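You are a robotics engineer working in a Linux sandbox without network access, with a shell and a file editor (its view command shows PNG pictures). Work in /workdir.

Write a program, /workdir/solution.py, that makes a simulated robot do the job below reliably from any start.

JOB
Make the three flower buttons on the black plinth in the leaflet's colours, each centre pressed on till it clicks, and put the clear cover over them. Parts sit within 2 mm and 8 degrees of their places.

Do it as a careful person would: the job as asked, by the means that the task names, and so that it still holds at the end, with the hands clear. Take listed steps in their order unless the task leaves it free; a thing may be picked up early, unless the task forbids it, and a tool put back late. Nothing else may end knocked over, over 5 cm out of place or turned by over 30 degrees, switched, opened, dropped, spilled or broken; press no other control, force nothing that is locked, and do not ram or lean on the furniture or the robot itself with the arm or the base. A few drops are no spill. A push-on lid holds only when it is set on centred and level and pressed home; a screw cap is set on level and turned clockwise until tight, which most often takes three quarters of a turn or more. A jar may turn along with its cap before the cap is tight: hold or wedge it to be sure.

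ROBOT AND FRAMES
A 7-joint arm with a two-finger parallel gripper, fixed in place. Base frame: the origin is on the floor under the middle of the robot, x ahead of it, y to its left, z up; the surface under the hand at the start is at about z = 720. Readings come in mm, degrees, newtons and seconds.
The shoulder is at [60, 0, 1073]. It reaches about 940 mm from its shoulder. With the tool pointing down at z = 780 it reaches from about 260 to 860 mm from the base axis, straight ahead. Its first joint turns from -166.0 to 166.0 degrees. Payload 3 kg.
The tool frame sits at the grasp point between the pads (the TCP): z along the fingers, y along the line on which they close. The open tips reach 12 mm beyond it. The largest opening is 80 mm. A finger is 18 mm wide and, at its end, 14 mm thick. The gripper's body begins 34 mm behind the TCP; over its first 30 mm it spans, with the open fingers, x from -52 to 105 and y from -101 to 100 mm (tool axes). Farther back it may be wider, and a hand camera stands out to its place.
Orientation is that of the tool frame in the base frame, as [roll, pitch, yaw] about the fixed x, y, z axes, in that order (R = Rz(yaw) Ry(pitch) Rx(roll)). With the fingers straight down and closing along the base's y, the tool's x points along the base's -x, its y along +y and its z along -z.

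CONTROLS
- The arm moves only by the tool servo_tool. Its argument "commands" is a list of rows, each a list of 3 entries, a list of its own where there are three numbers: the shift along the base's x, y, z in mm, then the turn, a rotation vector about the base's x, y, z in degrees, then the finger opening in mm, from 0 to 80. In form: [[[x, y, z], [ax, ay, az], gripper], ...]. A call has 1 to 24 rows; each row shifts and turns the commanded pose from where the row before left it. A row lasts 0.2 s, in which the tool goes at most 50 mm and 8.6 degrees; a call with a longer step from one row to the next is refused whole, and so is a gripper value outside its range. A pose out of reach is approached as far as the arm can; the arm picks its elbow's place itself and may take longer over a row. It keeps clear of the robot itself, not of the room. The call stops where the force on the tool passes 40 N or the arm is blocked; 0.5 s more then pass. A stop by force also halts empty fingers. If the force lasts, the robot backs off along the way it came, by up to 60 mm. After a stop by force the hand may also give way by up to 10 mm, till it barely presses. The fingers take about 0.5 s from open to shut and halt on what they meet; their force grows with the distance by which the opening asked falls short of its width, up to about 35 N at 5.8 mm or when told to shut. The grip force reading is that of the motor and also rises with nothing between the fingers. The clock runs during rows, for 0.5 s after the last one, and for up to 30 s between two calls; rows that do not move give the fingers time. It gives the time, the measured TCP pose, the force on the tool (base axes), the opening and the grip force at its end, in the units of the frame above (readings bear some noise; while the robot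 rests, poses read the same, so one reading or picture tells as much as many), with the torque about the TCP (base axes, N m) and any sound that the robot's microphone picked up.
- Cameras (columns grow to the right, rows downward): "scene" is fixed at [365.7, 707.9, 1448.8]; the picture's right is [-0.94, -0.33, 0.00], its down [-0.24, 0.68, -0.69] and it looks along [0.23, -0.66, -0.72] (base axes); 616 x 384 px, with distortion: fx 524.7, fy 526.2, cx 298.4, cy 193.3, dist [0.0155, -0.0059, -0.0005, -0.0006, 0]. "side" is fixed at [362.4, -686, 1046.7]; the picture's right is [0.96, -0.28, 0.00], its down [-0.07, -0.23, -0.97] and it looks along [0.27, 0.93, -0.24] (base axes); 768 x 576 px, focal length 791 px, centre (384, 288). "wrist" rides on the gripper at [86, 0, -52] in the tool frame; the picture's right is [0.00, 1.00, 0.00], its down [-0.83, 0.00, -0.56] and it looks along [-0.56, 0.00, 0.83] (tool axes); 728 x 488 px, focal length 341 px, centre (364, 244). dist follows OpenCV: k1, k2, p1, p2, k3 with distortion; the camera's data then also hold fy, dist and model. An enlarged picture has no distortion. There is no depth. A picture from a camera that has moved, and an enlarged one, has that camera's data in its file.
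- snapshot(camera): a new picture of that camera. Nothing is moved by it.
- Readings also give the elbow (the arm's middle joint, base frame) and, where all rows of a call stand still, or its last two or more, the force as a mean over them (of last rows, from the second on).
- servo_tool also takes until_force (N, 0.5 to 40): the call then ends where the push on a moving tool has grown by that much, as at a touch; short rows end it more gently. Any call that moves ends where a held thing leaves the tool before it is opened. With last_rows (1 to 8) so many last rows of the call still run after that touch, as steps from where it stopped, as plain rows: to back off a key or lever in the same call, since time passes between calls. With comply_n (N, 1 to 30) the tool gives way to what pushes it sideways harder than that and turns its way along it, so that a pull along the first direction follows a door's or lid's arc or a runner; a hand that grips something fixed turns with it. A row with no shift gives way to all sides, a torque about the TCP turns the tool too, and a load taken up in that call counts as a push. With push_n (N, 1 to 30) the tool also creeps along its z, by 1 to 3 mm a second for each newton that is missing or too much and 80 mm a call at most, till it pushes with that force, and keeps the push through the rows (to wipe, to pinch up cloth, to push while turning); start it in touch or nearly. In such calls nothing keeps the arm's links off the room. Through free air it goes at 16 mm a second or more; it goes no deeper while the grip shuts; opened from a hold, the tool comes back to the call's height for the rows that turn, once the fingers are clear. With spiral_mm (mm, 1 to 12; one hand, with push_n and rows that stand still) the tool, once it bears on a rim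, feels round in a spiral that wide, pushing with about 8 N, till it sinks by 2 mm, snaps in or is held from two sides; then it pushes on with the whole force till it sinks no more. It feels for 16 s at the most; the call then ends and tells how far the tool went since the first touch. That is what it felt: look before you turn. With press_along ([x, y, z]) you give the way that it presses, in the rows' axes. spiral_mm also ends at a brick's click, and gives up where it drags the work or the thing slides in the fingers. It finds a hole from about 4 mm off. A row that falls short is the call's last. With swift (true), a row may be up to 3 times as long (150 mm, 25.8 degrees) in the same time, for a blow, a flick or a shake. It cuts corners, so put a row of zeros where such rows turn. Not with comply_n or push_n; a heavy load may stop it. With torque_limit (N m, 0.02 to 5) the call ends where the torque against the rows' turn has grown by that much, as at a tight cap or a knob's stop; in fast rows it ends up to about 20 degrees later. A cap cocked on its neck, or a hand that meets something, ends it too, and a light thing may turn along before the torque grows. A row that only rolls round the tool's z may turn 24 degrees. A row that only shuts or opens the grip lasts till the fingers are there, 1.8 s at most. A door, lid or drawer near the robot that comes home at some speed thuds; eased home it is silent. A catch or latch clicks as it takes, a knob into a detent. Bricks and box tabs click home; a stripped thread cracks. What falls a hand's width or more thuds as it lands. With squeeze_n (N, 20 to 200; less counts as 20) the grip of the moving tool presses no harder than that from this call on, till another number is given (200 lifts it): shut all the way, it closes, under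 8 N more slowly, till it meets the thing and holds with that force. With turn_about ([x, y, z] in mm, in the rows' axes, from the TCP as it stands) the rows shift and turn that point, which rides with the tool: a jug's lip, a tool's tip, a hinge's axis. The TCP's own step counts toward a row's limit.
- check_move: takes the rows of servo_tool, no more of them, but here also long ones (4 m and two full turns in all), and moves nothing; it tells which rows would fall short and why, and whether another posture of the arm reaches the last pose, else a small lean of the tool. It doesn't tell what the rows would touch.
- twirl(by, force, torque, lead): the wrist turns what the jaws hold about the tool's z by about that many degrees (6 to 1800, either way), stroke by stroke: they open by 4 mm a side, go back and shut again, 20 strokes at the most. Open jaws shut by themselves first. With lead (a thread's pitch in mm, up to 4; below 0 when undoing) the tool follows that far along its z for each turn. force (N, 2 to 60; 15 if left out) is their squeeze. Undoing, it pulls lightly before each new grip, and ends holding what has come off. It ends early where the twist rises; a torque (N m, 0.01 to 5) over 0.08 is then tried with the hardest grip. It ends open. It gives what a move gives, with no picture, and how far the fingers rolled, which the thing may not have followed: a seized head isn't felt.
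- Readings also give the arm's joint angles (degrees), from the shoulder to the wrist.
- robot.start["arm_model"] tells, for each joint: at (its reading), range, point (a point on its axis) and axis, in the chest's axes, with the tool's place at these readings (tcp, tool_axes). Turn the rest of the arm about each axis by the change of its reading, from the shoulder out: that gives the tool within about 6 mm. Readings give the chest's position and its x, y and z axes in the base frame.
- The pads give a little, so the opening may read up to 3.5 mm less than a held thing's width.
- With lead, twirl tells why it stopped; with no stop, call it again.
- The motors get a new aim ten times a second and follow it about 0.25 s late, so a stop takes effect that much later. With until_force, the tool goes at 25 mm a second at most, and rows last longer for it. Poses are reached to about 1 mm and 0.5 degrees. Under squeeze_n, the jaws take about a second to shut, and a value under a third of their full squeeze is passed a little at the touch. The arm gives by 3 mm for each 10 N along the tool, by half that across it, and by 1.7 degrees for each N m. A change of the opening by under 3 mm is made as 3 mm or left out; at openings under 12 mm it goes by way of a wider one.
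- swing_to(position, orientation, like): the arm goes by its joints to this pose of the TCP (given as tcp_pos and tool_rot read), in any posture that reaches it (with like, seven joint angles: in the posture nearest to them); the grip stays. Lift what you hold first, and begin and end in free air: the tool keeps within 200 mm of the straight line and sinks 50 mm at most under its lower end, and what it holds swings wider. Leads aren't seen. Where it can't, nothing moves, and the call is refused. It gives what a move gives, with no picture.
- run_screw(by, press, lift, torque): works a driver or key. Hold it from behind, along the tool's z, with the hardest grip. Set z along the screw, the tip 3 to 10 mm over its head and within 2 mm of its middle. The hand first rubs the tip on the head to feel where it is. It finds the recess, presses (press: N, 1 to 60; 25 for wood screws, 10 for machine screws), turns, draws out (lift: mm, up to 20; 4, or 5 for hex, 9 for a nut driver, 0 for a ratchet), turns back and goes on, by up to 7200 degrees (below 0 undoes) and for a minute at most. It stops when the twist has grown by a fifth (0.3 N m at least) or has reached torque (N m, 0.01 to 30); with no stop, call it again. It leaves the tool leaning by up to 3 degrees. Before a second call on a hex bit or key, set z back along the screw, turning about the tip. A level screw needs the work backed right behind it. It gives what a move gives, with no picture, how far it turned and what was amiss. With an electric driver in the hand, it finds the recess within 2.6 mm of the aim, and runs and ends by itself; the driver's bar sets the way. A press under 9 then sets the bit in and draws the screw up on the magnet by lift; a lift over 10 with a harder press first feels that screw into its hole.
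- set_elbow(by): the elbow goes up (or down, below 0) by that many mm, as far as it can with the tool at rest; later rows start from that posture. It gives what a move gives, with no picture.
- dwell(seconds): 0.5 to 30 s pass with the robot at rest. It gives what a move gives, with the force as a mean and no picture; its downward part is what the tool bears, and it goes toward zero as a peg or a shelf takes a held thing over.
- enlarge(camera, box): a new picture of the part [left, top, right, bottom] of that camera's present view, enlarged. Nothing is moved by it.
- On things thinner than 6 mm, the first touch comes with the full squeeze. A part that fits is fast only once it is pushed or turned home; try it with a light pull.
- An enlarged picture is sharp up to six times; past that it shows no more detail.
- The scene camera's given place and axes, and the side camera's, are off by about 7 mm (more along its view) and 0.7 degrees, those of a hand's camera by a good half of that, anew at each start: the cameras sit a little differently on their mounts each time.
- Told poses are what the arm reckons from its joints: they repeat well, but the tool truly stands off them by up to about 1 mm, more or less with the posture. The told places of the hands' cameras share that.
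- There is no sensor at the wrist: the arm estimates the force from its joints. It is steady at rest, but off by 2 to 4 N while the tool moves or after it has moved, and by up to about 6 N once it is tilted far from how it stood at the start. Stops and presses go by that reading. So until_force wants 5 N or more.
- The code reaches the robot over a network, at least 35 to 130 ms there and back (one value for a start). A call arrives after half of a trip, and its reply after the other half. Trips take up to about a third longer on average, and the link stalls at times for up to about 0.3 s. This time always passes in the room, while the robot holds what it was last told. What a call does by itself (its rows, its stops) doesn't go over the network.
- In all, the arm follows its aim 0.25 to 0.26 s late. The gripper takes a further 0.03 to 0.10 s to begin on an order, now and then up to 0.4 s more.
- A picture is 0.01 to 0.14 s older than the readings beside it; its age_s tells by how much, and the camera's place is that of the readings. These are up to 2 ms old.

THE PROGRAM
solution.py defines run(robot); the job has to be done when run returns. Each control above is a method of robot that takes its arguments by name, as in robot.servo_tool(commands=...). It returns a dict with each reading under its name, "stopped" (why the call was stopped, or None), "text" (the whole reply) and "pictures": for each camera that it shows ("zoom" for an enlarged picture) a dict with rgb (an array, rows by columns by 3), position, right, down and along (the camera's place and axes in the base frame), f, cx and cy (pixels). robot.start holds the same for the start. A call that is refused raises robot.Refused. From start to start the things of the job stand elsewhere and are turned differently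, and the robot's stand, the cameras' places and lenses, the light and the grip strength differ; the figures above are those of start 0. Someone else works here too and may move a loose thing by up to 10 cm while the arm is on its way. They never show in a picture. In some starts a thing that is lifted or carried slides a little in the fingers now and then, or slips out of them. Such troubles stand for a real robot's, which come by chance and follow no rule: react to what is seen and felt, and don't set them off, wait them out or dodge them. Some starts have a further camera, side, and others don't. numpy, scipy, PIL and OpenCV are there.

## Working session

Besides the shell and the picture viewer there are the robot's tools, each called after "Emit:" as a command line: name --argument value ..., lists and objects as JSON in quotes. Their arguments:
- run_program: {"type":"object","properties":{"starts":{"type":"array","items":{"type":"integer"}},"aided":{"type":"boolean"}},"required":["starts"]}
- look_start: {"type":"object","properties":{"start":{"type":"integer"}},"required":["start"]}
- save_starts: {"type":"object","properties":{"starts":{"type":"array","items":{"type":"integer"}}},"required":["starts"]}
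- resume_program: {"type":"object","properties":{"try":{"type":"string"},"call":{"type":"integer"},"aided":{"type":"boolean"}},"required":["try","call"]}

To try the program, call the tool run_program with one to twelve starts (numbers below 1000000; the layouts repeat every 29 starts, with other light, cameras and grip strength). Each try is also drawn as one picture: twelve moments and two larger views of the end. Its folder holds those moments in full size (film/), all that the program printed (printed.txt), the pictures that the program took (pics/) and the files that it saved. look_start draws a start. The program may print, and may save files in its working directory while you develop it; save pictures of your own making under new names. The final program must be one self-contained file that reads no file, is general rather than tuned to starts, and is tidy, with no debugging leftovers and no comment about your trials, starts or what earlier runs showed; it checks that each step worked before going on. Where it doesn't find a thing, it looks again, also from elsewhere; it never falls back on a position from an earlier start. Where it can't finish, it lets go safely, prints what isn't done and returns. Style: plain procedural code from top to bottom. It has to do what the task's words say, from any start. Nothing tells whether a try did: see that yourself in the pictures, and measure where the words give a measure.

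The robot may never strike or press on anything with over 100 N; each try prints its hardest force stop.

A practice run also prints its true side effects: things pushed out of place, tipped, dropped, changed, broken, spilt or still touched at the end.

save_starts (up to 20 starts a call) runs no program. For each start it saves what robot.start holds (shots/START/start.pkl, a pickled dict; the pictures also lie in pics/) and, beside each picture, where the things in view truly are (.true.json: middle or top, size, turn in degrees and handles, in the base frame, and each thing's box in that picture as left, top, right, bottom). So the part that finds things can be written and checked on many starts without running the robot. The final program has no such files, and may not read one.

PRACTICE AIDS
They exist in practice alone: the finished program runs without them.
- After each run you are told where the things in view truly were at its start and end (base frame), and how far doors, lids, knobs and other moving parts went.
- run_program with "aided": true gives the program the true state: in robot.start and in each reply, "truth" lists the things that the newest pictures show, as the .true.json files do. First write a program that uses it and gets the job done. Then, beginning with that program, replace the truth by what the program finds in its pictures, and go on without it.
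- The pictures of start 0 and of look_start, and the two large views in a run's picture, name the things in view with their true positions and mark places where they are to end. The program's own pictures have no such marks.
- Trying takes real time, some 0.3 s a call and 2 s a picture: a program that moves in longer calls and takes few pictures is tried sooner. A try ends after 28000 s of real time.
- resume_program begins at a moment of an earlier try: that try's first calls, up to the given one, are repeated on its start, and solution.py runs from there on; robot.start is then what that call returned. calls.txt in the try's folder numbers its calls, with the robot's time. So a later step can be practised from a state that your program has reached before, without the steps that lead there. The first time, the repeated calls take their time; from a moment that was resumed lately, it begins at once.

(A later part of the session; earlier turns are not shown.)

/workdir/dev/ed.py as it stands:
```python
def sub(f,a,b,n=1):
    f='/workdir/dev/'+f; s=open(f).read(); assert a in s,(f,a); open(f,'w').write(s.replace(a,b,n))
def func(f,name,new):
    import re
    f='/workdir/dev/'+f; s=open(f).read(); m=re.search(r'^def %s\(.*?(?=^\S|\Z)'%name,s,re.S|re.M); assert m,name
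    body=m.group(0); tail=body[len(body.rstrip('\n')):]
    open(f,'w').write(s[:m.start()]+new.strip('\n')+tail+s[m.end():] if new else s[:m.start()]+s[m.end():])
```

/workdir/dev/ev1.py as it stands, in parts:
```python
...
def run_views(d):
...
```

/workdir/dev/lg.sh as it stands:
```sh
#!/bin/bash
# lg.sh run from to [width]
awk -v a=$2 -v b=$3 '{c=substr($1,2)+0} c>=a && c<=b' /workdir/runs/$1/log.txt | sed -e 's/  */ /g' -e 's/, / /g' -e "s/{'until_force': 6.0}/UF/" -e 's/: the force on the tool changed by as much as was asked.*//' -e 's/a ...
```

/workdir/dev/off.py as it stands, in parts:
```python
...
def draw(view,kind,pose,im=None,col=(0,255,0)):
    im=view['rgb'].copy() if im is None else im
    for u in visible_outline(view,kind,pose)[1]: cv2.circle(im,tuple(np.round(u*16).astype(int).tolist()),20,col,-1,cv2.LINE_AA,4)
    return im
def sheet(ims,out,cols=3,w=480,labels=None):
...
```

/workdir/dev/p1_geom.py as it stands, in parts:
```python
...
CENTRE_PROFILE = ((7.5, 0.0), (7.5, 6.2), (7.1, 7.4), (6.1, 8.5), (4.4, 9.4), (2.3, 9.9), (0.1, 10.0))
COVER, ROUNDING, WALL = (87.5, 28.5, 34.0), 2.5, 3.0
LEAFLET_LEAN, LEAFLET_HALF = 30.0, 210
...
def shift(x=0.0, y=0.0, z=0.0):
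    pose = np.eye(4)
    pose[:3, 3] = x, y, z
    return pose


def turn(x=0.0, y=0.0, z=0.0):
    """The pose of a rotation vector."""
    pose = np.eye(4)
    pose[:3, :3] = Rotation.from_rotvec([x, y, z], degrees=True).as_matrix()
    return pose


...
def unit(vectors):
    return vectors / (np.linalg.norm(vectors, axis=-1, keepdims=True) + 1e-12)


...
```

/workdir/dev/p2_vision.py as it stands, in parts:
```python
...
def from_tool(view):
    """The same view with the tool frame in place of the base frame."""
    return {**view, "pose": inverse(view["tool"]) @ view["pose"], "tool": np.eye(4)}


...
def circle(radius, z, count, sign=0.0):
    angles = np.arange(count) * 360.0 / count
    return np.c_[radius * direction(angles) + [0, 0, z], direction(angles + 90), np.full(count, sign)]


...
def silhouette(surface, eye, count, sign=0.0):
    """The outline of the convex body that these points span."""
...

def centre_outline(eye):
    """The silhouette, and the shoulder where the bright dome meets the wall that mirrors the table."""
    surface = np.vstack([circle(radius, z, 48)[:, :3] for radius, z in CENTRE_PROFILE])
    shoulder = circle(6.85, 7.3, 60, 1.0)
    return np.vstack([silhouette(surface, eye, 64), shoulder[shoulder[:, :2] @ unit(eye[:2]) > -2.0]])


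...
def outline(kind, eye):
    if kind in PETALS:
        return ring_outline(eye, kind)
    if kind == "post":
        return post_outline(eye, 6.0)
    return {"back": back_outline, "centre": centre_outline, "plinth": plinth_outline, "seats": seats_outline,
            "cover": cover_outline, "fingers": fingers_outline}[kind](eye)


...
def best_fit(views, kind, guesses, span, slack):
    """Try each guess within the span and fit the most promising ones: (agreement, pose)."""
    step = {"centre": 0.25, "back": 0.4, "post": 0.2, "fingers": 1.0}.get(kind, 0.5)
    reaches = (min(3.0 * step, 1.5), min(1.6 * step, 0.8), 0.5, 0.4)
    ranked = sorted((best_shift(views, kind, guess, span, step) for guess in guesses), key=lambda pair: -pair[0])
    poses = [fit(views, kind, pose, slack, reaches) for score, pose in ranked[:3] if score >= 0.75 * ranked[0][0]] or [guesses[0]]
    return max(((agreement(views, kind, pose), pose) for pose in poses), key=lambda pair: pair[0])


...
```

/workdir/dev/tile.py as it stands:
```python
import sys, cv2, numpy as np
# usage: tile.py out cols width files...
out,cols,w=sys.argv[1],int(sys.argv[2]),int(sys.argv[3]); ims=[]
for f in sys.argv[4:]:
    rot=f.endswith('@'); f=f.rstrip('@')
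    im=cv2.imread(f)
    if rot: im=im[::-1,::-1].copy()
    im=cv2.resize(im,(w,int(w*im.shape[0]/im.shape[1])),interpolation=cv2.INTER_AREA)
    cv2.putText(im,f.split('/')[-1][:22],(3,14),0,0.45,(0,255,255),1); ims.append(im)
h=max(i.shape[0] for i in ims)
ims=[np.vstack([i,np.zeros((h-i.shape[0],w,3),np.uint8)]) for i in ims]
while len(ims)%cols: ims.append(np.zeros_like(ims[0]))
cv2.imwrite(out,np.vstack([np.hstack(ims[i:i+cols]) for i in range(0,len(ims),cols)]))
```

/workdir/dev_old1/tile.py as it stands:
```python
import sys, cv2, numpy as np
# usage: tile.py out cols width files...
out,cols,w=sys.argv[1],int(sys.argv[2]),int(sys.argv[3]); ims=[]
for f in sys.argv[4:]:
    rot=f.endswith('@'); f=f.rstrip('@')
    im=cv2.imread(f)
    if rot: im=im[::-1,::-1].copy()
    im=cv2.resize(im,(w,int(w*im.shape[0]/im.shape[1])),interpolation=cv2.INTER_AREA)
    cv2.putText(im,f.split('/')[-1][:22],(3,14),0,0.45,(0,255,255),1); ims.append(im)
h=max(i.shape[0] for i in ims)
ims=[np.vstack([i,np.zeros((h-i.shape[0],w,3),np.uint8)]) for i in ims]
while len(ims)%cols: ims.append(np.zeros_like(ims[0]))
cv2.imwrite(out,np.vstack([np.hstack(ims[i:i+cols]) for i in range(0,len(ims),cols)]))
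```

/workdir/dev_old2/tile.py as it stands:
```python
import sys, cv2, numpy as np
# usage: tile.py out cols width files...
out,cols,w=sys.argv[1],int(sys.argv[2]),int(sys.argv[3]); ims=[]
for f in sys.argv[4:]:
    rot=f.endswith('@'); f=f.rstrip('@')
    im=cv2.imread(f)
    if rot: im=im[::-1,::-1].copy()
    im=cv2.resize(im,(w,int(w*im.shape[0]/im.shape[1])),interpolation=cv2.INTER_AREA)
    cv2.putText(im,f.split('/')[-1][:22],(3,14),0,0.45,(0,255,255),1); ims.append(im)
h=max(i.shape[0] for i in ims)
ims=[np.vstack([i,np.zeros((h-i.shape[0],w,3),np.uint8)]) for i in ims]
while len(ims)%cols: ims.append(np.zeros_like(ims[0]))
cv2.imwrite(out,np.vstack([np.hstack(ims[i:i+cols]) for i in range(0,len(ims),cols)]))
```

Emit:
run_program --starts '[30,35,36,37,38,39,40,41,42,43]' --aided true

```text
start 30: the program ran to its end; ended at 1371 s after 1126 calls; force stops 0; side effects: none; picture: runs/028_start30/film.png
truly, at the start (base frame, mm): sample plinth middle [588.0, 104.0, 733.0], turned 120.0 degrees; button back middle [804.0, -44.0, 730.0], turned -98.0 degrees; large orange petal ring middle [589.0, 375.0, 742.0], turned -62.0 degrees; small white petal ring middle [689.0, 350.0, 742.0], turned -31.0 degrees; button back middle [591.0, -87.0, 730.0], turned -117.0 degrees; large pink petal ring middle [656.0, 411.0, 742.0], turned -45.0 degrees; small yellow petal ring middle [557.0, 279.0, 742.0], turned -14.0 degrees; button back middle [802.0, -150.0, 730.0], turned 88.0 degrees; large green petal ring middle [524.0, 340.0, 742.0], turned -28.0 degrees; small red petal ring middle [623.0, 315.0, 742.0], turned 3.0 degrees; clear cover middle [774.0, 116.0, 737.0], turned -79.0 degrees; button centre middle [771.0, -133.0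, 725.0], turned 82.0 degrees; button centre middle [507.0, -43.0, 725.0], turned -105.0 degrees; button centre middle [466.0, 47.0, 725.0], turned -14.0 degrees; peg board middle [605.0, 347.0, 733.0], turned -62.0 degrees
truly, at the end (base frame, mm): sample plinth middle [589.0, 104.0, 733.0], turned 120.0 degrees; button back middle [589.0, 104.0, 751.0], turned -82.0 degrees; large orange petal ring middle [617.0, 56.0, 751.0], turned -95.0 degrees; small white petal ring middle [616.0, 56.0, 754.0], turned -131.0 degrees; button back middle [616.0, 57.0, 751.0], turned -29.0 degrees; large pink petal ring middle [589.0, 103.0, 751.0], turned -98.0 degrees; small yellow petal ring middle [589.0, 104.0, 754.0], turned -134.0 degrees; button back middle [561.0, 152.0, 751.0], turned 127.0 degrees; large green petal ring middle [561.0, 150.0, 751.0], turned -95.0 degrees; small red petal ring middle [561.0, 151.0, 754.0], turned -59.0 degrees; clear cover middle [588.0, 104.0, 757.0], turned -60.0 degrees; button centre middle [616.0, 57.0, 761.0], turned 65.0 degrees; button centre middle [589.0, 104.0, 761.0], turned -101.0 degrees; button centre middle [561.0, 152.0, 761.0], turned -11.0 degrees; parts rail middle [665.0, -45.0, 729.0], turned 0.0 degrees; peg board middle [605.0, 347.0, 733.0], turned -62.0 degrees

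start 35: the program ran to its end; ended at 1591 s after 1105 calls; force stops 1, the hardest at 40 N; side effects: none; picture: runs/028_start35/film.png
truly, at the start (base frame, mm): sample plinth middle [198.0, 572.0, 733.0], turned 89.0 degrees; button back middle [443.0, 573.0, 730.0], turned 77.0 degrees; large orange petal ring middle [-32.0, 650.0, 742.0], turned 24.0 degrees; small white petal ring middle [0.0, 748.0, 742.0], turned 55.0 degrees; button back middle [408.0, 776.0, 730.0], turned -165.0 degrees; large pink petal ring middle [-63.0, 719.0, 742.0], turned 41.0 degrees; small yellow petal ring middle [61.0, 611.0, 742.0], turned 72.0 degrees; button back middle [333.0, 580.0, 730.0], turned -17.0 degrees; large green petal ring middle [-2.0, 583.0, 742.0], turned 58.0 degrees; small red petal ring middle [30.0, 679.0, 742.0], turned 89.0 degrees; clear cover middle [202.0, 773.0, 737.0], turned 5.0 degrees; button centre middle [282.0, 558.0, 725.0], turned -145.0 degrees; button centre middle [283.0, 451.0, 725.0], turned -37.0 degrees; button centre middle [350.0, 678.0, 725.0], turned 15.0 degrees; peg board middle [-2.0, 664.0, 733.0], turned 24.0 degrees
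truly, at the end (base frame, mm): sample plinth middle [198.0, 573.0, 733.0], turned 89.0 degrees; button back middle [198.0, 574.0, 751.0], turned 136.0 degrees; large orange petal ring middle [197.0, 519.0, 751.0], turned 21.0 degrees; small white petal ring middle [197.0, 519.0, 754.0], turned 54.0 degrees; button back middle [199.0, 628.0, 751.0], turned -8.0 degrees; large pink petal ring middle [200.0, 574.0, 751.0], turned 16.0 degrees; small yellow petal ring middle [199.0, 574.0, 754.0], turned 52.0 degrees; button back middle [196.0, 519.0, 751.0], turned 6.0 degrees; large green petal ring middle [199.0, 627.0, 751.0], turned -114.0 degrees; small red petal ring middle [199.0, 627.0, 754.0], turned -78.0 degrees; clear cover middle [202.0, 773.0, 737.0], turned 5.0 degrees; button centre middle [284.0, 556.0, 725.0], turned -173.0 degrees; button centre middle [198.0, 574.0, 761.0], turned -40.0 degrees; button centre middle [196.0, 519.0, 761.0], turned 78.0 degrees; parts rail middle [395.0, 665.0, 729.0], turned 90.0 degrees; green sieve middle [557.0, 580.0, 734.0], turned 9.0 degrees
Not done: button 3: centre
Not done: the cover

start 36: the program ran to its end; ended at 717 s after 525 calls; force stops 0; side effects: none; picture: runs/028_start36/film.png
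truly, at the start (base frame, mm): sample plinth middle [558.0, 225.0, 733.0], turned 29.0 degrees; button back middle [733.0, -21.0, 730.0], turned 75.0 degrees; large orange petal ring middle [668.0, 471.0, 742.0], turned -105.0 degrees; small white petal ring middle [723.0, 384.0, 742.0], turned -74.0 degrees; button back middle [815.0, 94.0, 730.0], turned 168.0 degrees; large pink petal ring middle [741.0, 451.0, 742.0], turned -88.0 degrees; small yellow petal ring middle [578.0, 423.0, 742.0], turned -57.0 degrees; button back middle [550.0, 93.0, 730.0], turned 61.0 degrees; large green petal ring middle [596.0, 490.0, 742.0], turned -71.0 degrees; small red petal ring middle [651.0, 404.0, 742.0], turned -40.0 degrees; clear cover middle [736.0, 181.0, 737.0], turned -89.0 degrees; button centre middle [682.0, 11.0, 725.0], turned 135.0 degrees; button centre middle [801.0, -23.0, 725.0], turned 96.0 degrees; button centre middle [785.0, 45.0, 725.0], turned -7.0 degrees; peg board middle [660.0, 439.0, 733.0], turned -105.0 degrees
truly, at the end (base frame, mm): sample plinth middle [558.0, 225.0, 733.0], turned 29.0 degrees; button back middle [517.0, 199.0, 757.0], turned 91.0 degrees; large orange petal ring middle [517.0, 198.0, 757.0], turned -115.0 degrees; small white petal ring middle [519.0, 197.0, 760.0], turned -80.0 degrees; button back middle [606.0, 252.0, 751.0], turned -172.0 degrees; large pink petal ring middle [558.0, 224.0, 751.0], turned -115.0 degrees; small yellow petal ring middle [578.0, 423.0, 742.0], turned -57.0 degrees; button back middle [558.0, 225.0, 751.0], turned 76.0 degrees; large green petal ring middle [605.0, 251.0, 751.0], turned -114.0 degrees; small red petal ring middle [651.0, 404.0, 742.0], turned -40.0 degrees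; clear cover middle [736.0, 181.0, 737.0], turned -89.0 degrees; button centre middle [682.0, 11.0, 725.0], turned 135.0 degrees; button centre middle [801.0, -23.0, 725.0], turned 96.0 degrees; button centre middle [785.0, 45.0, 725.0], turned -7.0 degrees; green sieve middle [580.0, -107.0, 734.0], turned -81.0 degrees; orange sieve middle [580.0, -227.0, 734.0], turned -96.0 degrees
Not done: button 1: small white ring
Not done: button 2: small yellow ring
Not done: button 3: small red ring
Not done: button 1: centre
Not done: button 2: centre
Not done: button 3: centre
Not done: the cover

start 37: the program ran to its end; ended at 482 s after 297 calls; force stops 0; side effects: none; picture: runs/028_start37/film.png
truly, at the start (base frame, mm): sample plinth middle [723.0, 123.0, 733.0], turned 89.0 degrees; button back middle [649.0, 45.0, 730.0], turned -76.0 degrees; large orange petal ring middle [717.0, 367.0, 742.0], turned -99.0 degrees; small white petal ring middle [780.0, 287.0, 742.0], turned -68.0 degrees; button back middle [633.0, 130.0, 730.0], turned 175.0 degrees; large pink petal ring middle [791.0, 356.0, 742.0], turned -82.0 degrees; small yellow petal ring middle [632.0, 311.0, 742.0], turned -51.0 degrees; button back middle [610.0, -58.0, 730.0], turned -49.0 degrees; large green petal ring middle [643.0, 380.0, 742.0], turned -65.0 degrees; small red petal ring middle [707.0, 299.0, 742.0], turned -34.0 degrees; clear cover middle [838.0, 137.0, 737.0], turned -109.0 degrees; button centre middle [852.0, 9.0, 725.0], turned 12.0 degrees; button centre middle [918.0, -41.0, 725.0], turned 3.0 degrees; button centre middle [536.0, -109.0, 725.0], turned 136.0 degrees; green sieve middle [680.0, -207.0, 734.0], turned -81.0 degrees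; orange sieve middle [680.0, -327.0, 734.0], turned -96.0 degrees
truly, at the end (base frame, mm): sample plinth middle [723.0, 123.0, 733.0], turned 89.0 degrees; button back middle [724.0, 177.0, 751.0], turned -75.0 degrees; large orange petal ring middle [724.0, 67.0, 751.0], turned -54.0 degrees; small white petal ring middle [752.0, 135.0, 748.0], turned -29.0 degrees; button back middle [723.0, 122.0, 751.0], turned 174.0 degrees; large pink petal ring middle [723.0, 123.0, 751.0], turned 20.0 degrees; small yellow petal ring middle [632.0, 311.0, 742.0], turned -51.0 degrees; button back middle [723.0, 68.0, 751.0], turned -48.0 degrees; large green petal ring middle [725.0, 178.0, 751.0], turned 18.0 degrees; small red petal ring middle [707.0, 299.0, 742.0], turned -34.0 degrees; clear cover middle [838.0, 137.0, 737.0], turned -109.0 degrees; button centre middle [852.0, 9.0, 725.0], turned 12.0 degrees; button centre middle [918.0, -41.0, 725.0], turned 3.0 degrees; button centre middle [536.0, -109.0, 725.0], turned 136.0 degrees; green sieve middle [680.0, -207.0, 734.0], turned -81.0 degrees; parts rail middle [765.0, -45.0, 729.0], turned 0.0 degrees
Not done: button 1: small white ring
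Not done: button 2: small yellow ring
Not done: button 3: small red ring
Not done: button 1: centre
Not done: button 2: centre
Not done: button 3: centre
Not done: the cover

start 38: the program ran to its end; ended at 728 s after 659 calls; force stops 0; side effects: none; picture: runs/028_start38/film.png
truly, at the start (base frame, mm): sample plinth middle [510.0, 114.0, 733.0], turned 170.0 degrees; button back middle [595.0, -91.0, 730.0], turned -7.0 degrees; large orange petal ring middle [555.0, 360.0, 742.0], turned -53.0 degrees; small white petal ring middle [657.0, 349.0, 742.0], turned -22.0 degrees; button back middle [760.0, -118.0, 730.0], turned -95.0 degrees; large pink petal ring middle [615.0, 405.0, 742.0], turned -36.0 degrees; small yellow petal ring middle [537.0, 260.0, 742.0], turned -5.0 degrees; button back middle [530.0, -41.0, 730.0], turned -30.0 degrees; large green petal ring middle [495.0, 316.0, 742.0], turned -19.0 degrees; small red petal ring middle [597.0, 305.0, 742.0], turned 12.0 degrees; clear cover middle [777.0, 167.0, 737.0], turned -90.0 degrees; button centre middle [664.0, 53.0, 725.0], turned -150.0 degrees; button centre middle [715.0, 7.0, 725.0], turned 147.0 degrees; button centre middle [806.0, -15.0, 725.0], turned 19.0 degrees; green sieve middle [580.0, -207.0, 734.0], turned -81.0 degrees; orange sieve middle [580.0, -327.0, 734.0], turned -96.0 degrees
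truly, at the end (base frame, mm): sample plinth middle [510.0, 114.0, 733.0], turned 170.0 degrees; button back middle [510.0, 114.0, 751.0], turned 70.0 degrees; large orange petal ring middle [565.0, 105.0, 751.0], turned -47.0 degrees; small white petal ring middle [564.0, 105.0, 754.0], turned -86.0 degrees; button back middle [456.0, 124.0, 751.0], turned -68.0 degrees; large pink petal ring middle [510.0, 113.0, 751.0], turned -46.0 degrees; small yellow petal ring middle [511.0, 114.0, 754.0], turned -9.0 degrees; button back middle [564.0, 106.0, 751.0], turned -14.0 degrees; large green petal ring middle [456.0, 123.0, 751.0], turned -46.0 degrees; small red petal ring middle [457.0, 123.0, 754.0], turned -9.0 degrees; clear cover middle [509.0, 114.0, 757.0], turned 170.0 degrees; button centre middle [456.0, 124.0, 761.0], turned -145.0 degrees; button centre middle [510.0, 114.0, 761.0], turned 95.0 degrees; button centre middle [564.0, 106.0, 761.0], turned 34.0 degrees; parts rail middle [665.0, -45.0, 729.0], turned 0.0 degrees; peg board middle [575.0, 334.0, 733.0], turned -53.0 degrees

start 39: the program ran to its end; ended at 593 s after 488 calls; force stops 0; side effects: none; picture: runs/028_start39/film.png
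truly, at the start (base frame, mm): sample plinth middle [634.0, 115.0, 733.0], turned -96.0 degrees; button back middle [807.0, 0.0, 730.0], turned 0.0 degrees; large orange petal ring middle [575.0, 373.0, 742.0], turned -77.0 degrees; small white petal ring middle [665.0, 323.0, 742.0], turned -46.0 degrees; button back middle [732.0, -82.0, 730.0], turned -83.0 degrees; large pink petal ring middle [648.0, 390.0, 742.0], turned -60.0 degrees; small yellow petal ring middle [519.0, 288.0, 742.0], turned -29.0 degrees; button back middle [511.0, 13.0, 730.0], turned 143.0 degrees; large green petal ring middle [503.0, 356.0, 742.0], turned -43.0 degrees; small red petal ring middle [592.0, 306.0, 742.0], turned -12.0 degrees; clear cover middle [761.0, 152.0, 737.0], turned -77.0 degrees; button centre middle [816.0, -147.0, 725.0], turned 70.0 degrees; button centre middle [549.0, 158.0, 725.0], turned 136.0 degrees; button centre middle [710.0, 13.0, 725.0], turned 129.0 degrees; peg board middle [583.0, 341.0, 733.0], turned -77.0 degrees
truly, at the end (base frame, mm): sample plinth middle [634.0, 115.0, 733.0], turned -96.0 degrees; button back middle [628.0, 60.0, 751.0], turned 9.0 degrees; large orange petal ring middle [639.0, 168.0, 751.0], turned -97.0 degrees; small white petal ring middle [640.0, 170.0, 754.0], turned 11.0 degrees; button back middle [633.0, 115.0, 751.0], turned 16.0 degrees; large pink petal ring middle [634.0, 114.0, 751.0], turned -24.0 degrees; small yellow petal ring middle [634.0, 115.0, 754.0], turned 12.0 degrees; button back middle [639.0, 170.0, 751.0], turned 156.0 degrees; large green petal ring middle [629.0, 59.0, 751.0], turned -24.0 degrees; small red petal ring middle [628.0, 60.0, 754.0], turned 13.0 degrees; clear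 cover middle [634.0, 115.0, 757.0], turned 84.0 degrees; button centre middle [639.0, 170.0, 761.0], turned 88.0 degrees; button centre middle [628.0, 60.0, 761.0], turned 127.0 degrees; button centre middle [633.0, 115.0, 761.0], turned 91.0 degrees; parts rail middle [665.0, -45.0, 729.0], turned 0.0 degrees; peg board middle [583.0, 341.0, 733.0], turned -77.0 degrees

start 40: the program ran to its end; ended at 1630 s after 1501 calls; force stops 0; side effects: none; picture: runs/028_start40/film.png
truly, at the start (base frame, mm): sample plinth middle [467.0, -66.0, 733.0], turned 90.0 degrees; button back middle [523.0, -206.0, 730.0], turned 104.0 degrees; large orange petal ring middle [607.0, 188.0, 742.0], turned -128.0 degrees; small white petal ring middle [624.0, 87.0, 742.0], turned -97.0 degrees; button back middle [682.0, -170.0, 730.0], turned -17.0 degrees; large pink petal ring middle [666.0, 142.0, 742.0], turned -111.0 degrees; small yellow petal ring middle [505.0, 178.0, 742.0], turned -80.0 degrees; button back middle [647.0, 13.0, 730.0], turned 65.0 degrees; large green petal ring middle [548.0, 233.0, 742.0], turned -94.0 degrees; small red petal ring middle [565.0, 133.0, 742.0], turned -63.0 degrees; clear cover middle [771.0, 7.0, 737.0], turned -93.0 degrees; button centre middle [658.0, -70.0, 725.0], turned 131.0 degrees; button centre middle [779.0, -209.0, 725.0], turned -63.0 degrees; button centre middle [653.0, -23.0, 725.0], turned -97.0 degrees; peg board middle [587.0, 162.0, 733.0], turned -128.0 degrees; parts rail middle [722.0, -140.0, 729.0], turned -2.0 degrees
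truly, at the end (base frame, mm): sample plinth middle [467.0, -66.0, 733.0], turned 90.0 degrees; button back middle [468.0, -121.0, 751.0], turned 113.0 degrees; large orange petal ring middle [467.0, -121.0, 751.0], turned 156.0 degrees; small white petal ring middle [429.0, -94.0, 741.0], turned 179.0 degrees; button back middle [468.0, -66.0, 751.0], turned 66.0 degrees; large pink petal ring middle [467.0, -66.0, 751.0], turned 165.0 degrees; small yellow petal ring middle [467.0, -67.0, 754.0], turned -159.0 degrees; button back middle [467.0, -11.0, 751.0], turned -24.0 degrees; large green petal ring middle [466.0, -11.0, 751.0], turned 162.0 degrees; small red petal ring middle [466.0, -12.0, 754.0], turned -163.0 degrees; clear cover middle [771.0, 7.0, 737.0], turned -93.0 degrees; button centre middle [468.0, -121.0, 761.0], turned 84.0 degrees; button centre middle [785.0, -210.0, 727.0], turned 91.0 degrees; button centre middle [627.0, -23.0, 725.0], turned -68.0 degrees; parts rail middle [722.0, -140.0, 729.0], turned -2.0 degrees; peg board middle [587.0, 162.0, 733.0], turned -128.0 degrees
Not done: button 2: centre
Not done: button 3: centre
Not done: the cover

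start 41: the program ran to its end; ended at 703 s after 639 calls; force stops 0; side effects: none; picture: runs/028_start41/film.png
truly, at the start (base frame, mm): sample plinth middle [652.0, 124.0, 733.0], turned -86.0 degrees; button back middle [527.0, -23.0, 730.0], turned -112.0 degrees; large orange petal ring middle [653.0, 389.0, 742.0], turned -91.0 degrees; small white petal ring middle [728.0, 318.0, 742.0], turned -60.0 degrees; button back middle [798.0, -12.0, 730.0], turned 161.0 degrees; large pink petal ring middle [729.0, 388.0, 742.0], turned -74.0 degrees; small yellow petal ring middle [578.0, 320.0, 742.0], turned -43.0 degrees; button back middle [576.0, 101.0, 730.0], turned 71.0 degrees; large green petal ring middle [579.0, 390.0, 742.0], turned -57.0 degrees; small red petal ring middle [653.0, 320.0, 742.0], turned -26.0 degrees; clear cover middle [765.0, 112.0, 737.0], turned -97.0 degrees; button centre middle [736.0, -98.0, 725.0], turned 137.0 degrees; button centre middle [497.0, 122.0, 725.0], turned -173.0 degrees; button centre middle [506.0, 18.0, 725.0], turned -169.0 degrees; green sieve middle [580.0, -207.0, 734.0], turned -81.0 degrees; parts rail middle [665.0, -45.0, 729.0], turned 0.0 degrees
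truly, at the end (base frame, mm): sample plinth middle [652.0, 124.0, 733.0], turned -86.0 degrees; button back middle [648.0, 179.0, 751.0], turned -96.0 degrees; large orange petal ring middle [648.0, 177.0, 751.0], turned -87.0 degrees; small white petal ring middle [648.0, 179.0, 754.0], turned 21.0 degrees; button back middle [653.0, 124.0, 751.0], turned 172.0 degrees; large pink petal ring middle [654.0, 124.0, 751.0], turned -14.0 degrees; small yellow petal ring middle [654.0, 124.0, 754.0], turned 22.0 degrees; button back middle [657.0, 69.0, 751.0], turned 74.0 degrees; large green petal ring middle [658.0, 69.0, 751.0], turned -15.0 degrees; small red petal ring middle [658.0, 70.0, 754.0], turned 20.0 degrees; clear cover middle [653.0, 125.0, 757.0], turned -85.0 degrees; button centre middle [657.0, 69.0, 761.0], turned -156.0 degrees; button centre middle [653.0, 124.0, 761.0], turned 171.0 degrees; button centre middle [648.0, 179.0, 761.0], turned -155.0 degrees; parts rail middle [665.0, -45.0, 729.0], turned 0.0 degrees; green sieve middle [580.0, -207.0, 734.0], turned -81.0 degrees

start 42: the program ran to its end; ended at 425 s after 341 calls; force stops 0; side effects: none; picture: runs/028_start42/film.png
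truly, at the start (base frame, mm): sample plinth middle [723.0, 70.0, 733.0], turned -88.0 degrees; button back middle [894.0, -100.0, 730.0], turned -88.0 degrees; large orange petal ring middle [741.0, 333.0, 742.0], turned -89.0 degrees; small white petal ring middle [817.0, 265.0, 742.0], turned -58.0 degrees; button back middle [642.0, 202.0, 730.0], turned 130.0 degrees; large pink petal ring middle [816.0, 335.0, 742.0], turned -72.0 degrees; small yellow petal ring middle [668.0, 263.0, 742.0], turned -41.0 degrees; button back middle [767.0, -167.0, 730.0], turned -138.0 degrees; large green petal ring middle [667.0, 333.0, 742.0], turned -55.0 degrees; small red petal ring middle [743.0, 264.0, 742.0], turned -24.0 degrees; clear cover middle [853.0, 96.0, 737.0], turned -73.0 degrees; button centre middle [852.0, -40.0, 725.0], turned -73.0 degrees; button centre middle [600.0, -153.0, 725.0], turned 48.0 degrees; button centre middle [614.0, -14.0, 725.0], turned -135.0 degrees
truly, at the end (base frame, mm): sample plinth middle [723.0, 70.0, 733.0], turned -88.0 degrees; button back middle [722.0, 70.0, 751.0], turned -54.0 degrees; large orange petal ring middle [720.0, 123.0, 751.0], turned -88.0 degrees; small white petal ring middle [722.0, 125.0, 754.0], turned 21.0 degrees; button back middle [721.0, 125.0, 751.0], turned 121.0 degrees; large pink petal ring middle [723.0, 70.0, 751.0], turned -13.0 degrees; small yellow petal ring middle [723.0, 70.0, 754.0], turned 23.0 degrees; button back middle [724.0, 15.0, 751.0], turned -119.0 degrees; large green petal ring middle [723.0, 14.0, 751.0], turned -159.0 degrees; small red petal ring middle [723.0, 14.0, 754.0], turned -124.0 degrees; clear cover middle [722.0, 70.0, 757.0], turned 92.0 degrees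; button centre middle [721.0, 125.0, 761.0], turned -91.0 degrees; button centre middle [724.0, 15.0, 761.0], turned 60.0 degrees; button centre middle [722.0, 70.0, 761.0], turned -131.0 degrees; parts rail middle [765.0, -95.0, 729.0], turned 0.0 degrees; green sieve middle [680.0, -257.0, 734.0], turned -81.0 degrees

start 43: the program ran to its end; ended at 394 s after 322 calls; force stops 0; side effects: none; picture: runs/028_start43/film.png
truly, at the start (base frame, mm): sample plinth middle [548.0, 114.0, 733.0], turned 3.0 degrees; button back middle [658.0, -53.0, 730.0], turned 89.0 degrees; large orange petal ring middle [706.0, 363.0, 742.0], turned -128.0 degrees; small white petal ring middle [722.0, 262.0, 742.0], turned -97.0 degrees; button back middle [581.0, 16.0, 730.0], turned 133.0 degrees; large pink petal ring middle [765.0, 317.0, 742.0], turned -111.0 degrees; small yellow petal ring middle [605.0, 355.0, 742.0], turned -80.0 degrees; button back middle [729.0, 53.0, 730.0], turned -14.0 degrees; large green petal ring middle [648.0, 409.0, 742.0], turned -94.0 degrees; small red petal ring middle [664.0, 308.0, 742.0], turned -63.0 degrees; clear cover middle [852.0, 107.0, 737.0], turned -90.0 degrees; button centre middle [697.0, -75.0, 725.0], turned 164.0 degrees; button centre middle [739.0, 166.0, 725.0], turned -179.0 degrees; button centre middle [796.0, 90.0, 725.0], turned 145.0 degrees
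truly, at the end (base frame, mm): sample plinth middle [548.0, 114.0, 733.0], turned 3.0 degrees; button back middle [603.0, 116.0, 751.0], turned 109.0 degrees; large orange petal ring middle [492.0, 111.0, 751.0], turned -142.0 degrees; small white petal ring middle [493.0, 111.0, 754.0], turned -106.0 degrees; button back middle [493.0, 111.0, 751.0], turned 145.0 degrees; large pink petal ring middle [547.0, 112.0, 751.0], turned -142.0 degrees; small yellow petal ring middle [548.0, 112.0, 754.0], turned -106.0 degrees; button back middle [548.0, 113.0, 751.0], turned -60.0 degrees; large green petal ring middle [602.0, 115.0, 751.0], turned -141.0 degrees; small red petal ring middle [602.0, 115.0, 754.0], turned -105.0 degrees; clear cover middle [548.0, 113.0, 757.0], turned -177.0 degrees; button centre middle [603.0, 116.0, 761.0], turned -178.0 degrees; button centre middle [548.0, 113.0, 761.0], turned 178.0 degrees; button centre middle [493.0, 111.0, 761.0], turned 144.0 degrees; parts rail middle [705.0, 4.0, 729.0], turned 0.0 degrees; green sieve middle [630.0, -157.0, 734.0], turned -81.0 degrees
```

```bash
cd /workdir/dev; python3 sm.py 028 | cut -c1-420; grep -h DROP ../runs/028*/log.txt | cut -c1-140 | head -30
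```

```text
028_start30 L1 done 13 cpu 165 t1370 snaps3 OK13 y2 | 39:place-back 103:ins-back 157:ins-large 280:ins-centre 455:surv 455:place-centre 618:surv 618:place-centre 775:surv 775:place-centre 821:surv 835:surv 836:REACH 849:surv 853:pick-centre 858:pick-centre 875:surv 1036:surv 1036:place-centre 1065:draw 1069:pick-cover 1080:SLIP 1080:LOST 1096:surv
028_start35 L6 done 11 cpu 143 t1590 snaps2 BAD large green(-1,-0,0 y13 t0) small red(-1,-0,0 y13 t0) clear cover(200,-1,-20 y84 t0) +1 | 22:pick-back 39:surv 105:ins-back 121:ins-back 133:STOP 137:place-back 268:ins-small 509:surv 509:place-centre 527:ins-centre 540:ins-centre 551:ins-centre 561:ins-centre 577:ins-centre 588:STOP 633:surv 633:place-centre 652:ins-centre 664:ins-centre 676:ins-centre 686:ins-centre 6
028_start36 L7 done 6 cpu 127 t716 snaps0 BAD back(7,-3,6 y0 t26) large orange(6,-4,6 y0 t26) small white(7,-6,6 y1 t26) +6 | 97:place-large 117:place-large 139:place-large 165:place-large 186:place-large 231:place-large 250:place-large 316:ins-small 325:ins-small 342:place-small 358:ins-small 368:ins-small 382:ins-small 400:surv 416:ins-small 432:place-small 446:surv 462:surv 476:surv 492:surv 506:surv 522:surv
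028_start37 L8 done 6 cpu 130 t481 snaps0 BAD small white(68,-29,-6 y10 t32) small yellow(186,94,-12 y32 t0) small red(121,19,-12 y15 t0) +4 | 23:pick-back 40:surv 188:SLIP 188:LOST 202:surv 202:place-small 218:surv 232:surv 248:surv 262:surv 278:surv 279:REACH 292:surv
028_start38 L9 done 13 cpu 65 t728 snaps3 OK13 y4 | 383:surv 383:place-centre 557:surv 557:place-centre 633:draw 637:pick-cover
028_start39 L10 done 13 cpu 51 t593 snaps3 OK13 y1 | 168:ins-small 392:surv 392:place-centre
028_start40 L11 done 10 cpu 152 t1630 snaps1 BAD small white(27,38,-13 y19 t0) clear cover(73,-304,-20 y3 t0) centre(-89,-318,-34 y0 t87) +1 | 265:ins-centre 379:surv 379:place-centre 537:surv 537:place-centre 692:surv 692:place-centre 715:REACH 865:surv 865:place-centre 885:ins-centre 1009:surv 1009:place-centre 1166:surv 1166:place-centre 1167:REACH 1172:REACH 1173:pick-centre 1175:REACH 1338:surv 1338:place-centre
028_start41 L12 done 13 cpu 67 t702 snaps3 BAD small red(-1,2,0 y2 t0) +0 | 234:ins-centre 249:ins-centre 364:surv 364:place-centre 411:ins-centre 545:surv 545:place-centre 565:ins-centre 624:ins-cover
028_start42 L13 done 13 cpu 34 t424 snaps3 OK13 y3 | 308:draw 312:pick-cover
028_start43 L14 done 13 cpu 34 t394 snaps3 OK13 y1 | 292:draw 296:pick-cover
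[1080 1302s] DROP cover from [754. 124. 818.] to [([753.0, 109.0, 737.0], 0)]
[188 252s] DROP small from [728.  84. 794.] to [([752.0, 135.0, 748.0], 32)]
```

```bash
cd /workdir/dev; ./lg.sh 028_start39 255 300 150 | sed -e 's/\[-\?1[78][0-9.]* [^]]*\]//' | head -52
```

```text
[255 323s] s4 g0 [636.3 169.3 776.6]  F [-2.1 -0.9 -1.2] o 13.6
[256 324s] s2 g0 [636.1 169.1 797.5]  F [-1.1 1.2 -2.1] o 13.6
[257 326s] s4 g0 [636.1 169.6 796.6]  F [-0.7 1.0 0.1] o 13.6
[258 326s] see_seat seats 0.80 [633.42 114.73 747.49] yaw -95.6 tilt 0.5 | tool [ 16.38 -52.15 49.31] yaw -70.2 tilt 0.3 pic 258
[259 326s] see_seat post 0.86 [639.43 169.72 749.36] yaw -95.6 tilt 0.5 | tool [-2.98 -0.35 47.09] yaw -70.2 tilt 0.3 pic 259
[260 326s] see_held centre 0.44 [-3.15 0.08 21.67] yaw 169.7 tilt 0.1 | tool [-3.15 0.08 21.67] yaw 169.7 tilt 0.1 pic 260
[261 328s] s2 g0 [636.6 168.7 784.3]  F [-1.0 -0.7 0.5] o 13.6
[262 329s] s2 g0 [636.1 169.6 785.1]  F [-2.9 0.1 -0.5] o 13.6
[263 330s] s2 g0 [636.2 167.5 785.6]  F [-2.0 -0.4 0.4] o 13.6
[264 331s] s2 g0 [636.6 169.8 784.3]  F [-1.0 -1.8 1.9] o 13.6
[265 332s] s2 g0 [636.3 169.3 784.8]  F [-1.8 -1.4 -1.2] o 13.6
[266 333s] s4 UF g0 [636.2 168.3 778.1]  F [-1.3 0.3 2.0] o 13.6
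[266 333s] INSERT centre True off [-0.07 -0.6 1.08] F [-1.3 0.3 2. ]
[267 334s] s1 g0 [636.3 168.4 776.0]  F [-0.9 1.3 1.1] o 13.6
[268 335s] s1 g0 [636.1 168.3 775.2]  F [-0.5 0.7 1.6] o 13.6
[269 336s] s1 g0 [636.2 168.4 773.8]  F [-1.1 0.5 0.4] o 13.6
[270 337s] s1 g0 [636.3 168.5 772.2]  F [-2.3 0.9 1.0] o 13.6
[271 338s] s1 g0 [636.4 168.6 771.2]  F [-2.4 0.2 2.3] o 13.6
[272 338s] s1 g0 [636.5 168.7 771.2]  F [-3.3 0.2 4.8] o 13.6
[273 339s] s1 g0 [636.6 168.6 771.1]  F [-3.0 0.6 8.1] o 13.6
[274 340s] s1 g0 [636.7 168.6 771.1]  F [-3.9 0.5 10.6] o 13.6
[275 342s] s4 g0 [636.4 168.5 781.1]  F [-1.0 0.0 -1.7] o 13.6
[276 343s] s2 g0 [635.9 168.1 803.4]  F [-1.2 1.0 -1.6] o 13.6
[277 344s] s4 g0 [635.1 169.1 802.1]  F [-0.9 -0.3 0.0] o 13.6
[278 344s] see_seat seats 0.86 [633.45 114.5 747.57] yaw -95.6 tilt 0.4 | tool [ 15.3 -52.54 54.49] yaw -70.5 tilt 0.1 pic 278
[279 344s] see_seat post 0.90 [639.44 169.62 749.43] yaw -95.6 tilt 0.4 | tool [-3.65 -0.45 52.53] yaw -70.5 tilt 0.1 pic 279
[280 344s] see_held centre 0.35 [-7.61 0.89 21.65] yaw 169.7 tilt 0.1 | tool [-7.61 0.89 21.65] yaw 169.7 tilt 0.1 pic 280
[281 346s] s2 g0 [632.3 166.7 785.0]  F [-0.7 1.4 1.1] o 13.6
[282 347s] s2 g0 [632.7 167.3 785.1]  F [-0.8 0.4 0.3] o 13.6
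[283 348s] s2 g0 [631.9 166.6 784.8]  F [-1.5 0.7 -1.2] o 13.6
[284 349s] s2 g0 [632.6 167.2 785.5]  F [-2.4 -0.7 0.4] o 13.6
[285 350s] s2 g0 [632.2 166.9 784.5]  F [-1.0 0.8 0.9] o 13.6
[286 352s] s4 UF g0 [631.8 166.8 777.0]  F [-0.4 -0.8 1.3] o 13.6
[286 352s] INSERT centre True off [-0.31 -0.29 -0.04] F [-0.4 -0.8 1.3]
[287 353s] s1 g0 [631.9 167.1 775.1]  F [-0.6 0.3 0.7] o 13.6
[288 354s] s1 g0 [631.9 167.1 774.1]  F [-0.9 0.3 0.7] o 13.6
[289 354s] s1 g0 [632.0 167.2 773.0]  F [-1.5 0.7 -0.9] o 13.6
[290 355s] s1 g0 [632.1 167.0 771.3]  F [-1.3 0.4 -0.2] o 13.6
[291 356s] s1 g0 [632.3 167.0 771.1]  F [-1.6 0.1 2.5] o 13.6
[292 357s] s1 g0 [632.5 167.1 771.1]  F [-3.0 -0.2 6.7] o 13.6
[293 358s] s1 g0 [632.8 167.5 771.1]  F [-3.7 -0.4 8.9] o 13.6
[294 359s] s1 g0 [633.0 167.5 771.1]  F [-3.5 0.2 12.3] o 13.6
[295 360s] s4 g0 [631.8 167.1 780.7]  F [-0.5 0.7 -1.0] o 13.6
[296 361s] s2 g0 [631.5 167.0 803.1]  F [-1.8 1.8 -0.1] o 13.6
[297 363s] s4 g0 [631.9 166.8 802.4]  F [-0.9 1.1 -0.2] o 13.6
[298 363s] see_seat seats 0.84 [633.49 114.1 747.7 ] yaw -95.6 tilt 0.5 | tool [ 11.6 -51.35 54.4 ] yaw -70.5 tilt 0.3 pic 298
[299 363s] see_seat post 0.89 [639.84 169.09 749.57] yaw -95.6 tilt 0.5 | tool [-7.77 0.53 52.7 ] yaw -70.5 tilt 0.3 pic 299
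[300 363s] see_held centre 0.45 [-3.08 0.04 21.61] yaw 169.7 tilt 0.1 | tool [-3.08 0.04 21.61] yaw 169.7 tilt 0.1 pic 300
```

```bash
cd /workdir/dev; ./lg.sh 028_start36 80 260 150 | grep 'sits_right\|PLACE\|INSERT\|see_seat' | sed 's/| tool.*//' | head -40
```

```text
[87 133s] see_seat seats 0.73 [559.73 226.22 747.35] yaw 29.3 tilt 0.2 
[88 133s] see_seat post 0.77 [511.11 198.82 749.4 ] yaw 29.3 tilt 0.2 
[92 138s] INSERT large True off [-0.11 -0.52 0.27] F [-0.8 -0.2 0.4]
[95 141s] see_seat seats 0.60 [561.68 226.46 746.64] yaw 29.6 tilt 0.2 
[96 141s] see_seat post 0.33 [511.98 198.96 748.77] yaw 29.6 tilt 0.2 
[97 141s] sits_right large 0.97 [510.96 198.4 750.47] yaw 29.4 tilt 0.8 
[97 141s] PLACE large orange 0 False in plinth [-57.97 0.67 3.71] yaw -0.2 tilt 0.8
[108 154s] see_seat seats 0.60 [558.63 225.24 746.84] yaw 29.4 tilt 0.2 
[109 154s] see_seat post 0.98 [511.39 198.11 748.93] yaw 29.4 tilt 0.2 
[112 158s] INSERT large True off [-0.97 0.24 0.56] F [-0.7 -0.4 -2.1]
[115 161s] see_seat seats 0.54 [563.13 226.58 746.27] yaw 29.9 tilt 0.2 
[116 161s] see_seat post 0.27 [516.71 198.98 748.44] yaw 29.9 tilt 0.2 
[117 161s] sits_right large 0.92 [511.02 198.55 750.09] yaw 29.7 tilt 1.2 
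[117 161s] PLACE large orange 0 False in plinth [-59.15 1.69 3.33] yaw -0.2 tilt 1.2
[127 173s] see_seat seats 0.71 [559.19 226.14 747.44] yaw 29.4 tilt 0.2 
[128 173s] see_seat post 0.94 [510.42 198.87 749.47] yaw 29.4 tilt 0.2 
[134 180s] INSERT large True off [-0.32 -0.29 1.21] F [ 0.2 -1.2 -0.6]
[137 183s] see_seat seats 0.55 [561.98 226.76 746.62] yaw 29.5 tilt 0.2 
[138 183s] see_seat post 0.25 [512.23 199.33 748.74] yaw 29.5 tilt 0.2 
[139 183s] sits_right large 0.94 [510.67 198.79 750.33] yaw 29.6 tilt 1.0 
[139 183s] PLACE large orange 0 False in plinth [-58.43 0.96 3.57] yaw 0.1 tilt 1.0
[150 196s] see_seat seats 0.68 [558.18 225.23 747.14] yaw 29.3 tilt 0.2 
[151 196s] see_seat post 0.96 [510.86 198.62 749.26] yaw 29.3 tilt 0.2 
[160 206s] INSERT large True off [-0.19 -0.19 1.01] F [-1.2 -1.4 -2.1]
[163 209s] see_seat seats 0.59 [562.26 226.56 746.58] yaw 29.6 tilt 0.2 
[164 209s] see_seat post 0.21 [512.61 198.95 748.71] yaw 29.6 tilt 0.2 
[165 209s] sits_right large 0.95 [510.8 198.44 750.39] yaw 29.8 tilt 1.0 
[165 209s] PLACE large orange 0 False in plinth [-58.64 0.97 3.64] yaw 0.1 tilt 1.0
[177 223s] see_seat seats 0.64 [558. 225.06 747.07] yaw 29.2 tilt 0.2 
[178 223s] see_seat post 0.92 [510.64 198.43 749.16] yaw 29.2 tilt 0.2 
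[181 227s] INSERT large True off [ 0.32 -0.13 0.36] F [-0.7 -0.8 2.4]
[184 230s] see_seat seats 0.58 [562.46 226.1 746.51] yaw 30.0 tilt 0.2 
[185 230s] see_seat post 0.29 [516.63 198.69 748.66] yaw 30.0 tilt 0.2 
[186 230s] sits_right large 0.95 [511.17 198.22 750.32] yaw 29.6 tilt 1.0 
[186 230s] PLACE large orange 0 False in plinth [-58.36 1.52 3.56] yaw -0.4 tilt 1.0
[198 244s] see_seat seats 0.59 [559.71 226.26 747.53] yaw 29.4 tilt 0.2 
[199 244s] see_seat post 0.96 [511.05 198.82 749.57] yaw 29.4 tilt 0.2 
[203 249s] INSERT large True off [-0.15 -0.02 0.18] F [-1.4 -0.1 -0.1]
[206 252s] see_seat seats 0.57 [561.39 226.47 746.66] yaw 29.7 tilt 0.2 
[207 252s] see_seat post 0.72 [511.6 198.84 748.78] yaw 29.7 tilt 0.2 
```

```bash
cd /workdir/dev; r=../runs/028_start36; q=../runs/028_start39; python3 tile.py m.png 3 520 $r/fit_0087*seats.jpg $r/fit_0095*seats.jpg $r/fit_0108*seats.jpg $(ls $q/fit_*see_held_centre.jpg | head -3) $(ls ../runs/028_start41/fit_*see_held_centre.jpg | head -1) $(ls ../runs/028_start40/fit_*see_held_centre.jpg | head -1) $(ls ../runs/028_start35/fit_*see_held_centre.jpg | head -1)
```

```text
(no output)
```

View /workdir/dev/m.png

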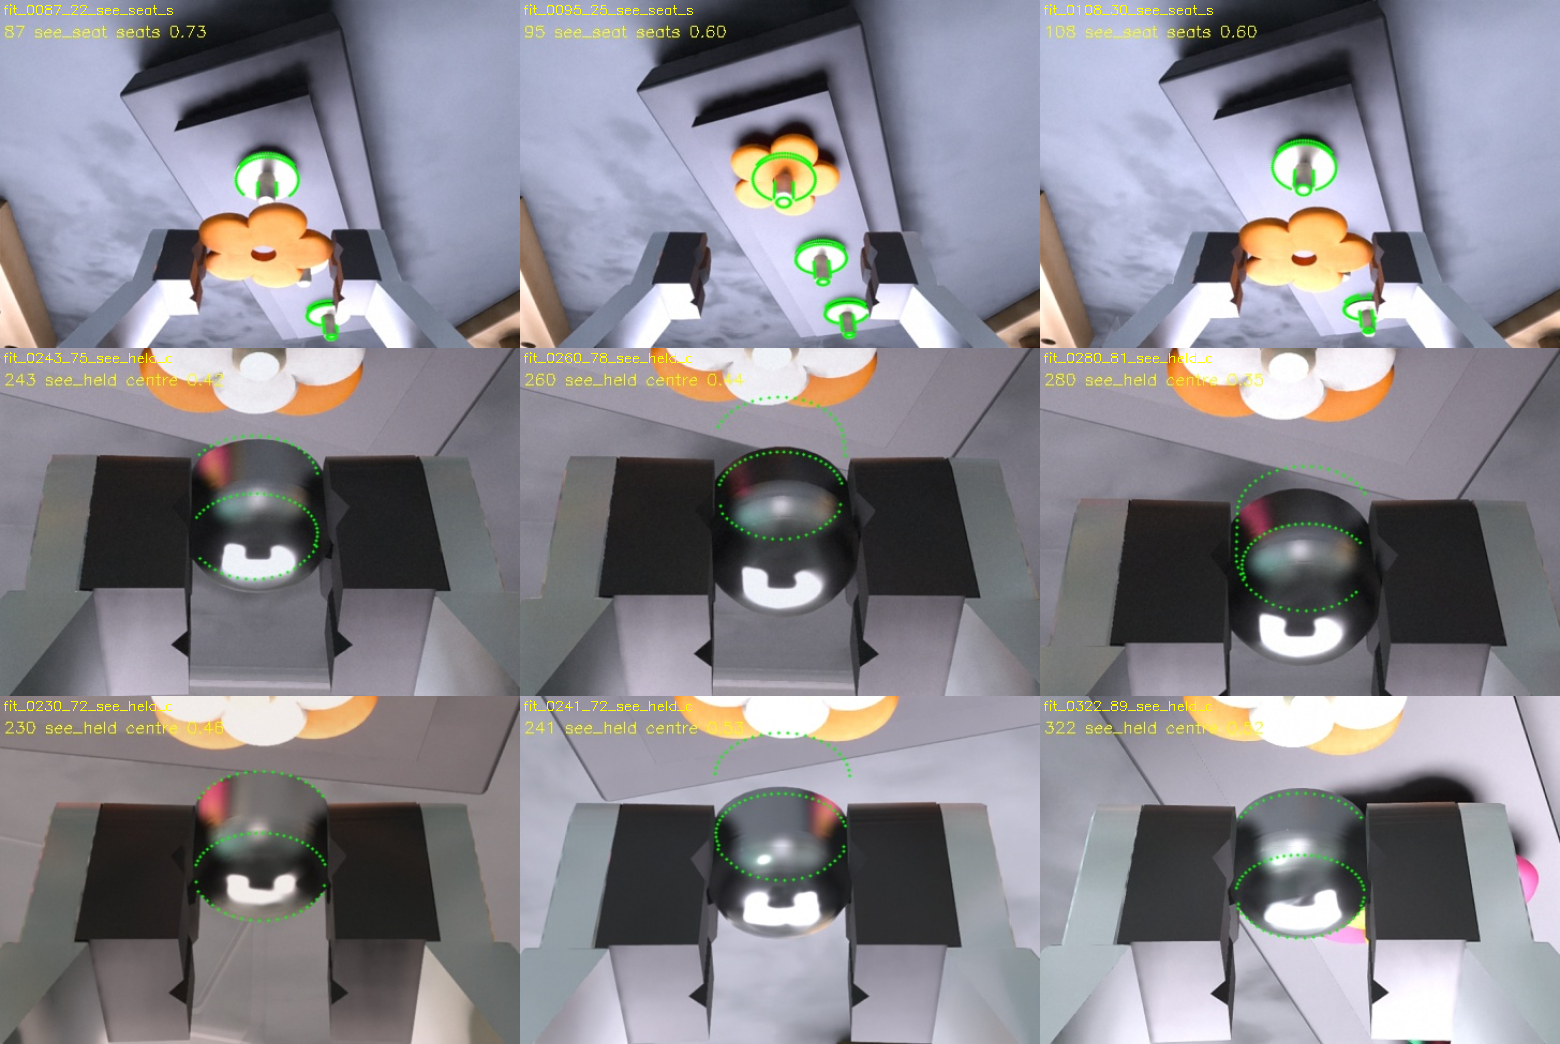

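```bash
cd /workdir/dev
python3 - <<'E'
exec(open('ed.py').read())
func('p2_vision.py','centre_outline','''
def bare_centre_outline(eye):
    return silhouette(np.vstack([circle(radius, z, 48)[:, :3] for radius, z in CENTRE_PROFILE]), eye, 64)


def centre_outline(eye):
    """The silhouette with the underside's edges, or with the shoulder where the bright dome meets the wall that mirrors the table."""
    if unit(eye)[2] < -0.2:
        return np.vstack([bare_centre_outline(eye), circle(CENTRE_PROFILE[0][0], 0.0, 40), circle(SOCKET_RADIUS, 0.0, 30)])
    shoulder = circle(6.85, 7.3, 60, 1.0)
    return np.vstack([bare_centre_outline(eye), shoulder[(shoulder[:, :2] @ unit(eye[:2]) > -2.0) & (unit(eye)[2] > 0.4)]])
''')
sub('p2_vision.py','''"cover": cover_outline, "fingers"''','''"cover": cover_outline, "bare centre": bare_centre_outline, "fingers"''')
sub('p2_vision.py','''{"centre": 0.25, "back": 0.4,''','''{"centre": 0.25, "bare centre": 0.25, "back": 0.4,''')
sub('p1_geom.py','''COVER, ROUNDING''','''SOCKET_RADIUS = 4.2
COVER, ROUNDING''')
E
cat > t4.py <<'E'
exec(open('ev1.py').read().split("if __name__")[0])
import re
ims=[];labels=[];R=[]
for d in sorted(glob.glob('/workdir/runs/028*'))+sorted(glob.glob('/workdir/runs/026*')):
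    L,get=run_views(d); want=None; k=0
    for l in open(d+'/log.txt'):
        m=re.search(r'PICK centre None \[(.*?)\] yaw (\S+) tilt (\S+)',l)
        if m: want=np.array(m[1].split(),float),float(m[3])
        m=re.search(r'see_held centre.* pic (\d+)',l)
        if m and want and want[1]<2 and k<4:
            v=from_tool(get(int(m[1]))); held=shift(*want[0]*[1,0,1])@turn(y=180.); want=None; k+=1
            sc,q=best_fit([v],'bare centre',[held],(6.0,0.5),(1.0,0.5,0.5,0.3,0.5,0.3))
            sc2,q2=best_fit([v],'bare centre',[q],(0.5,0.5),(3.0,0.5,3,0.3,0.5,0.3))
            R.append((sc,*(q-held)[:3,3],*(q2-held)[::2,3][:2])); ims.append(draw(v,'bare centre',q)); labels.append('%s %.2f %s'%(d[-2:],sc,(q-held)[:3,3]))
R=np.array(R); print(len(R),R.mean(0),R.std(0),R.min(0),R.max(0),sep='\n')
o=np.argsort(R[:,0]-0.2*abs(R[:,1]))[:8]
sheet([ims[i] for i in o],'m.png',4,380,[labels[i] for i in o])
E
python3 t4.py
```

```text
42
[ 0.66 -0.29  0.01 -0.04  0.68 -0.87]
[0.08 0.88 0.06 0.06 1.2  0.72]
[ 0.46 -3.47 -0.08 -0.24 -3.98 -2.24]
[0.87 2.35 0.31 0.11 2.96 0.38]
```

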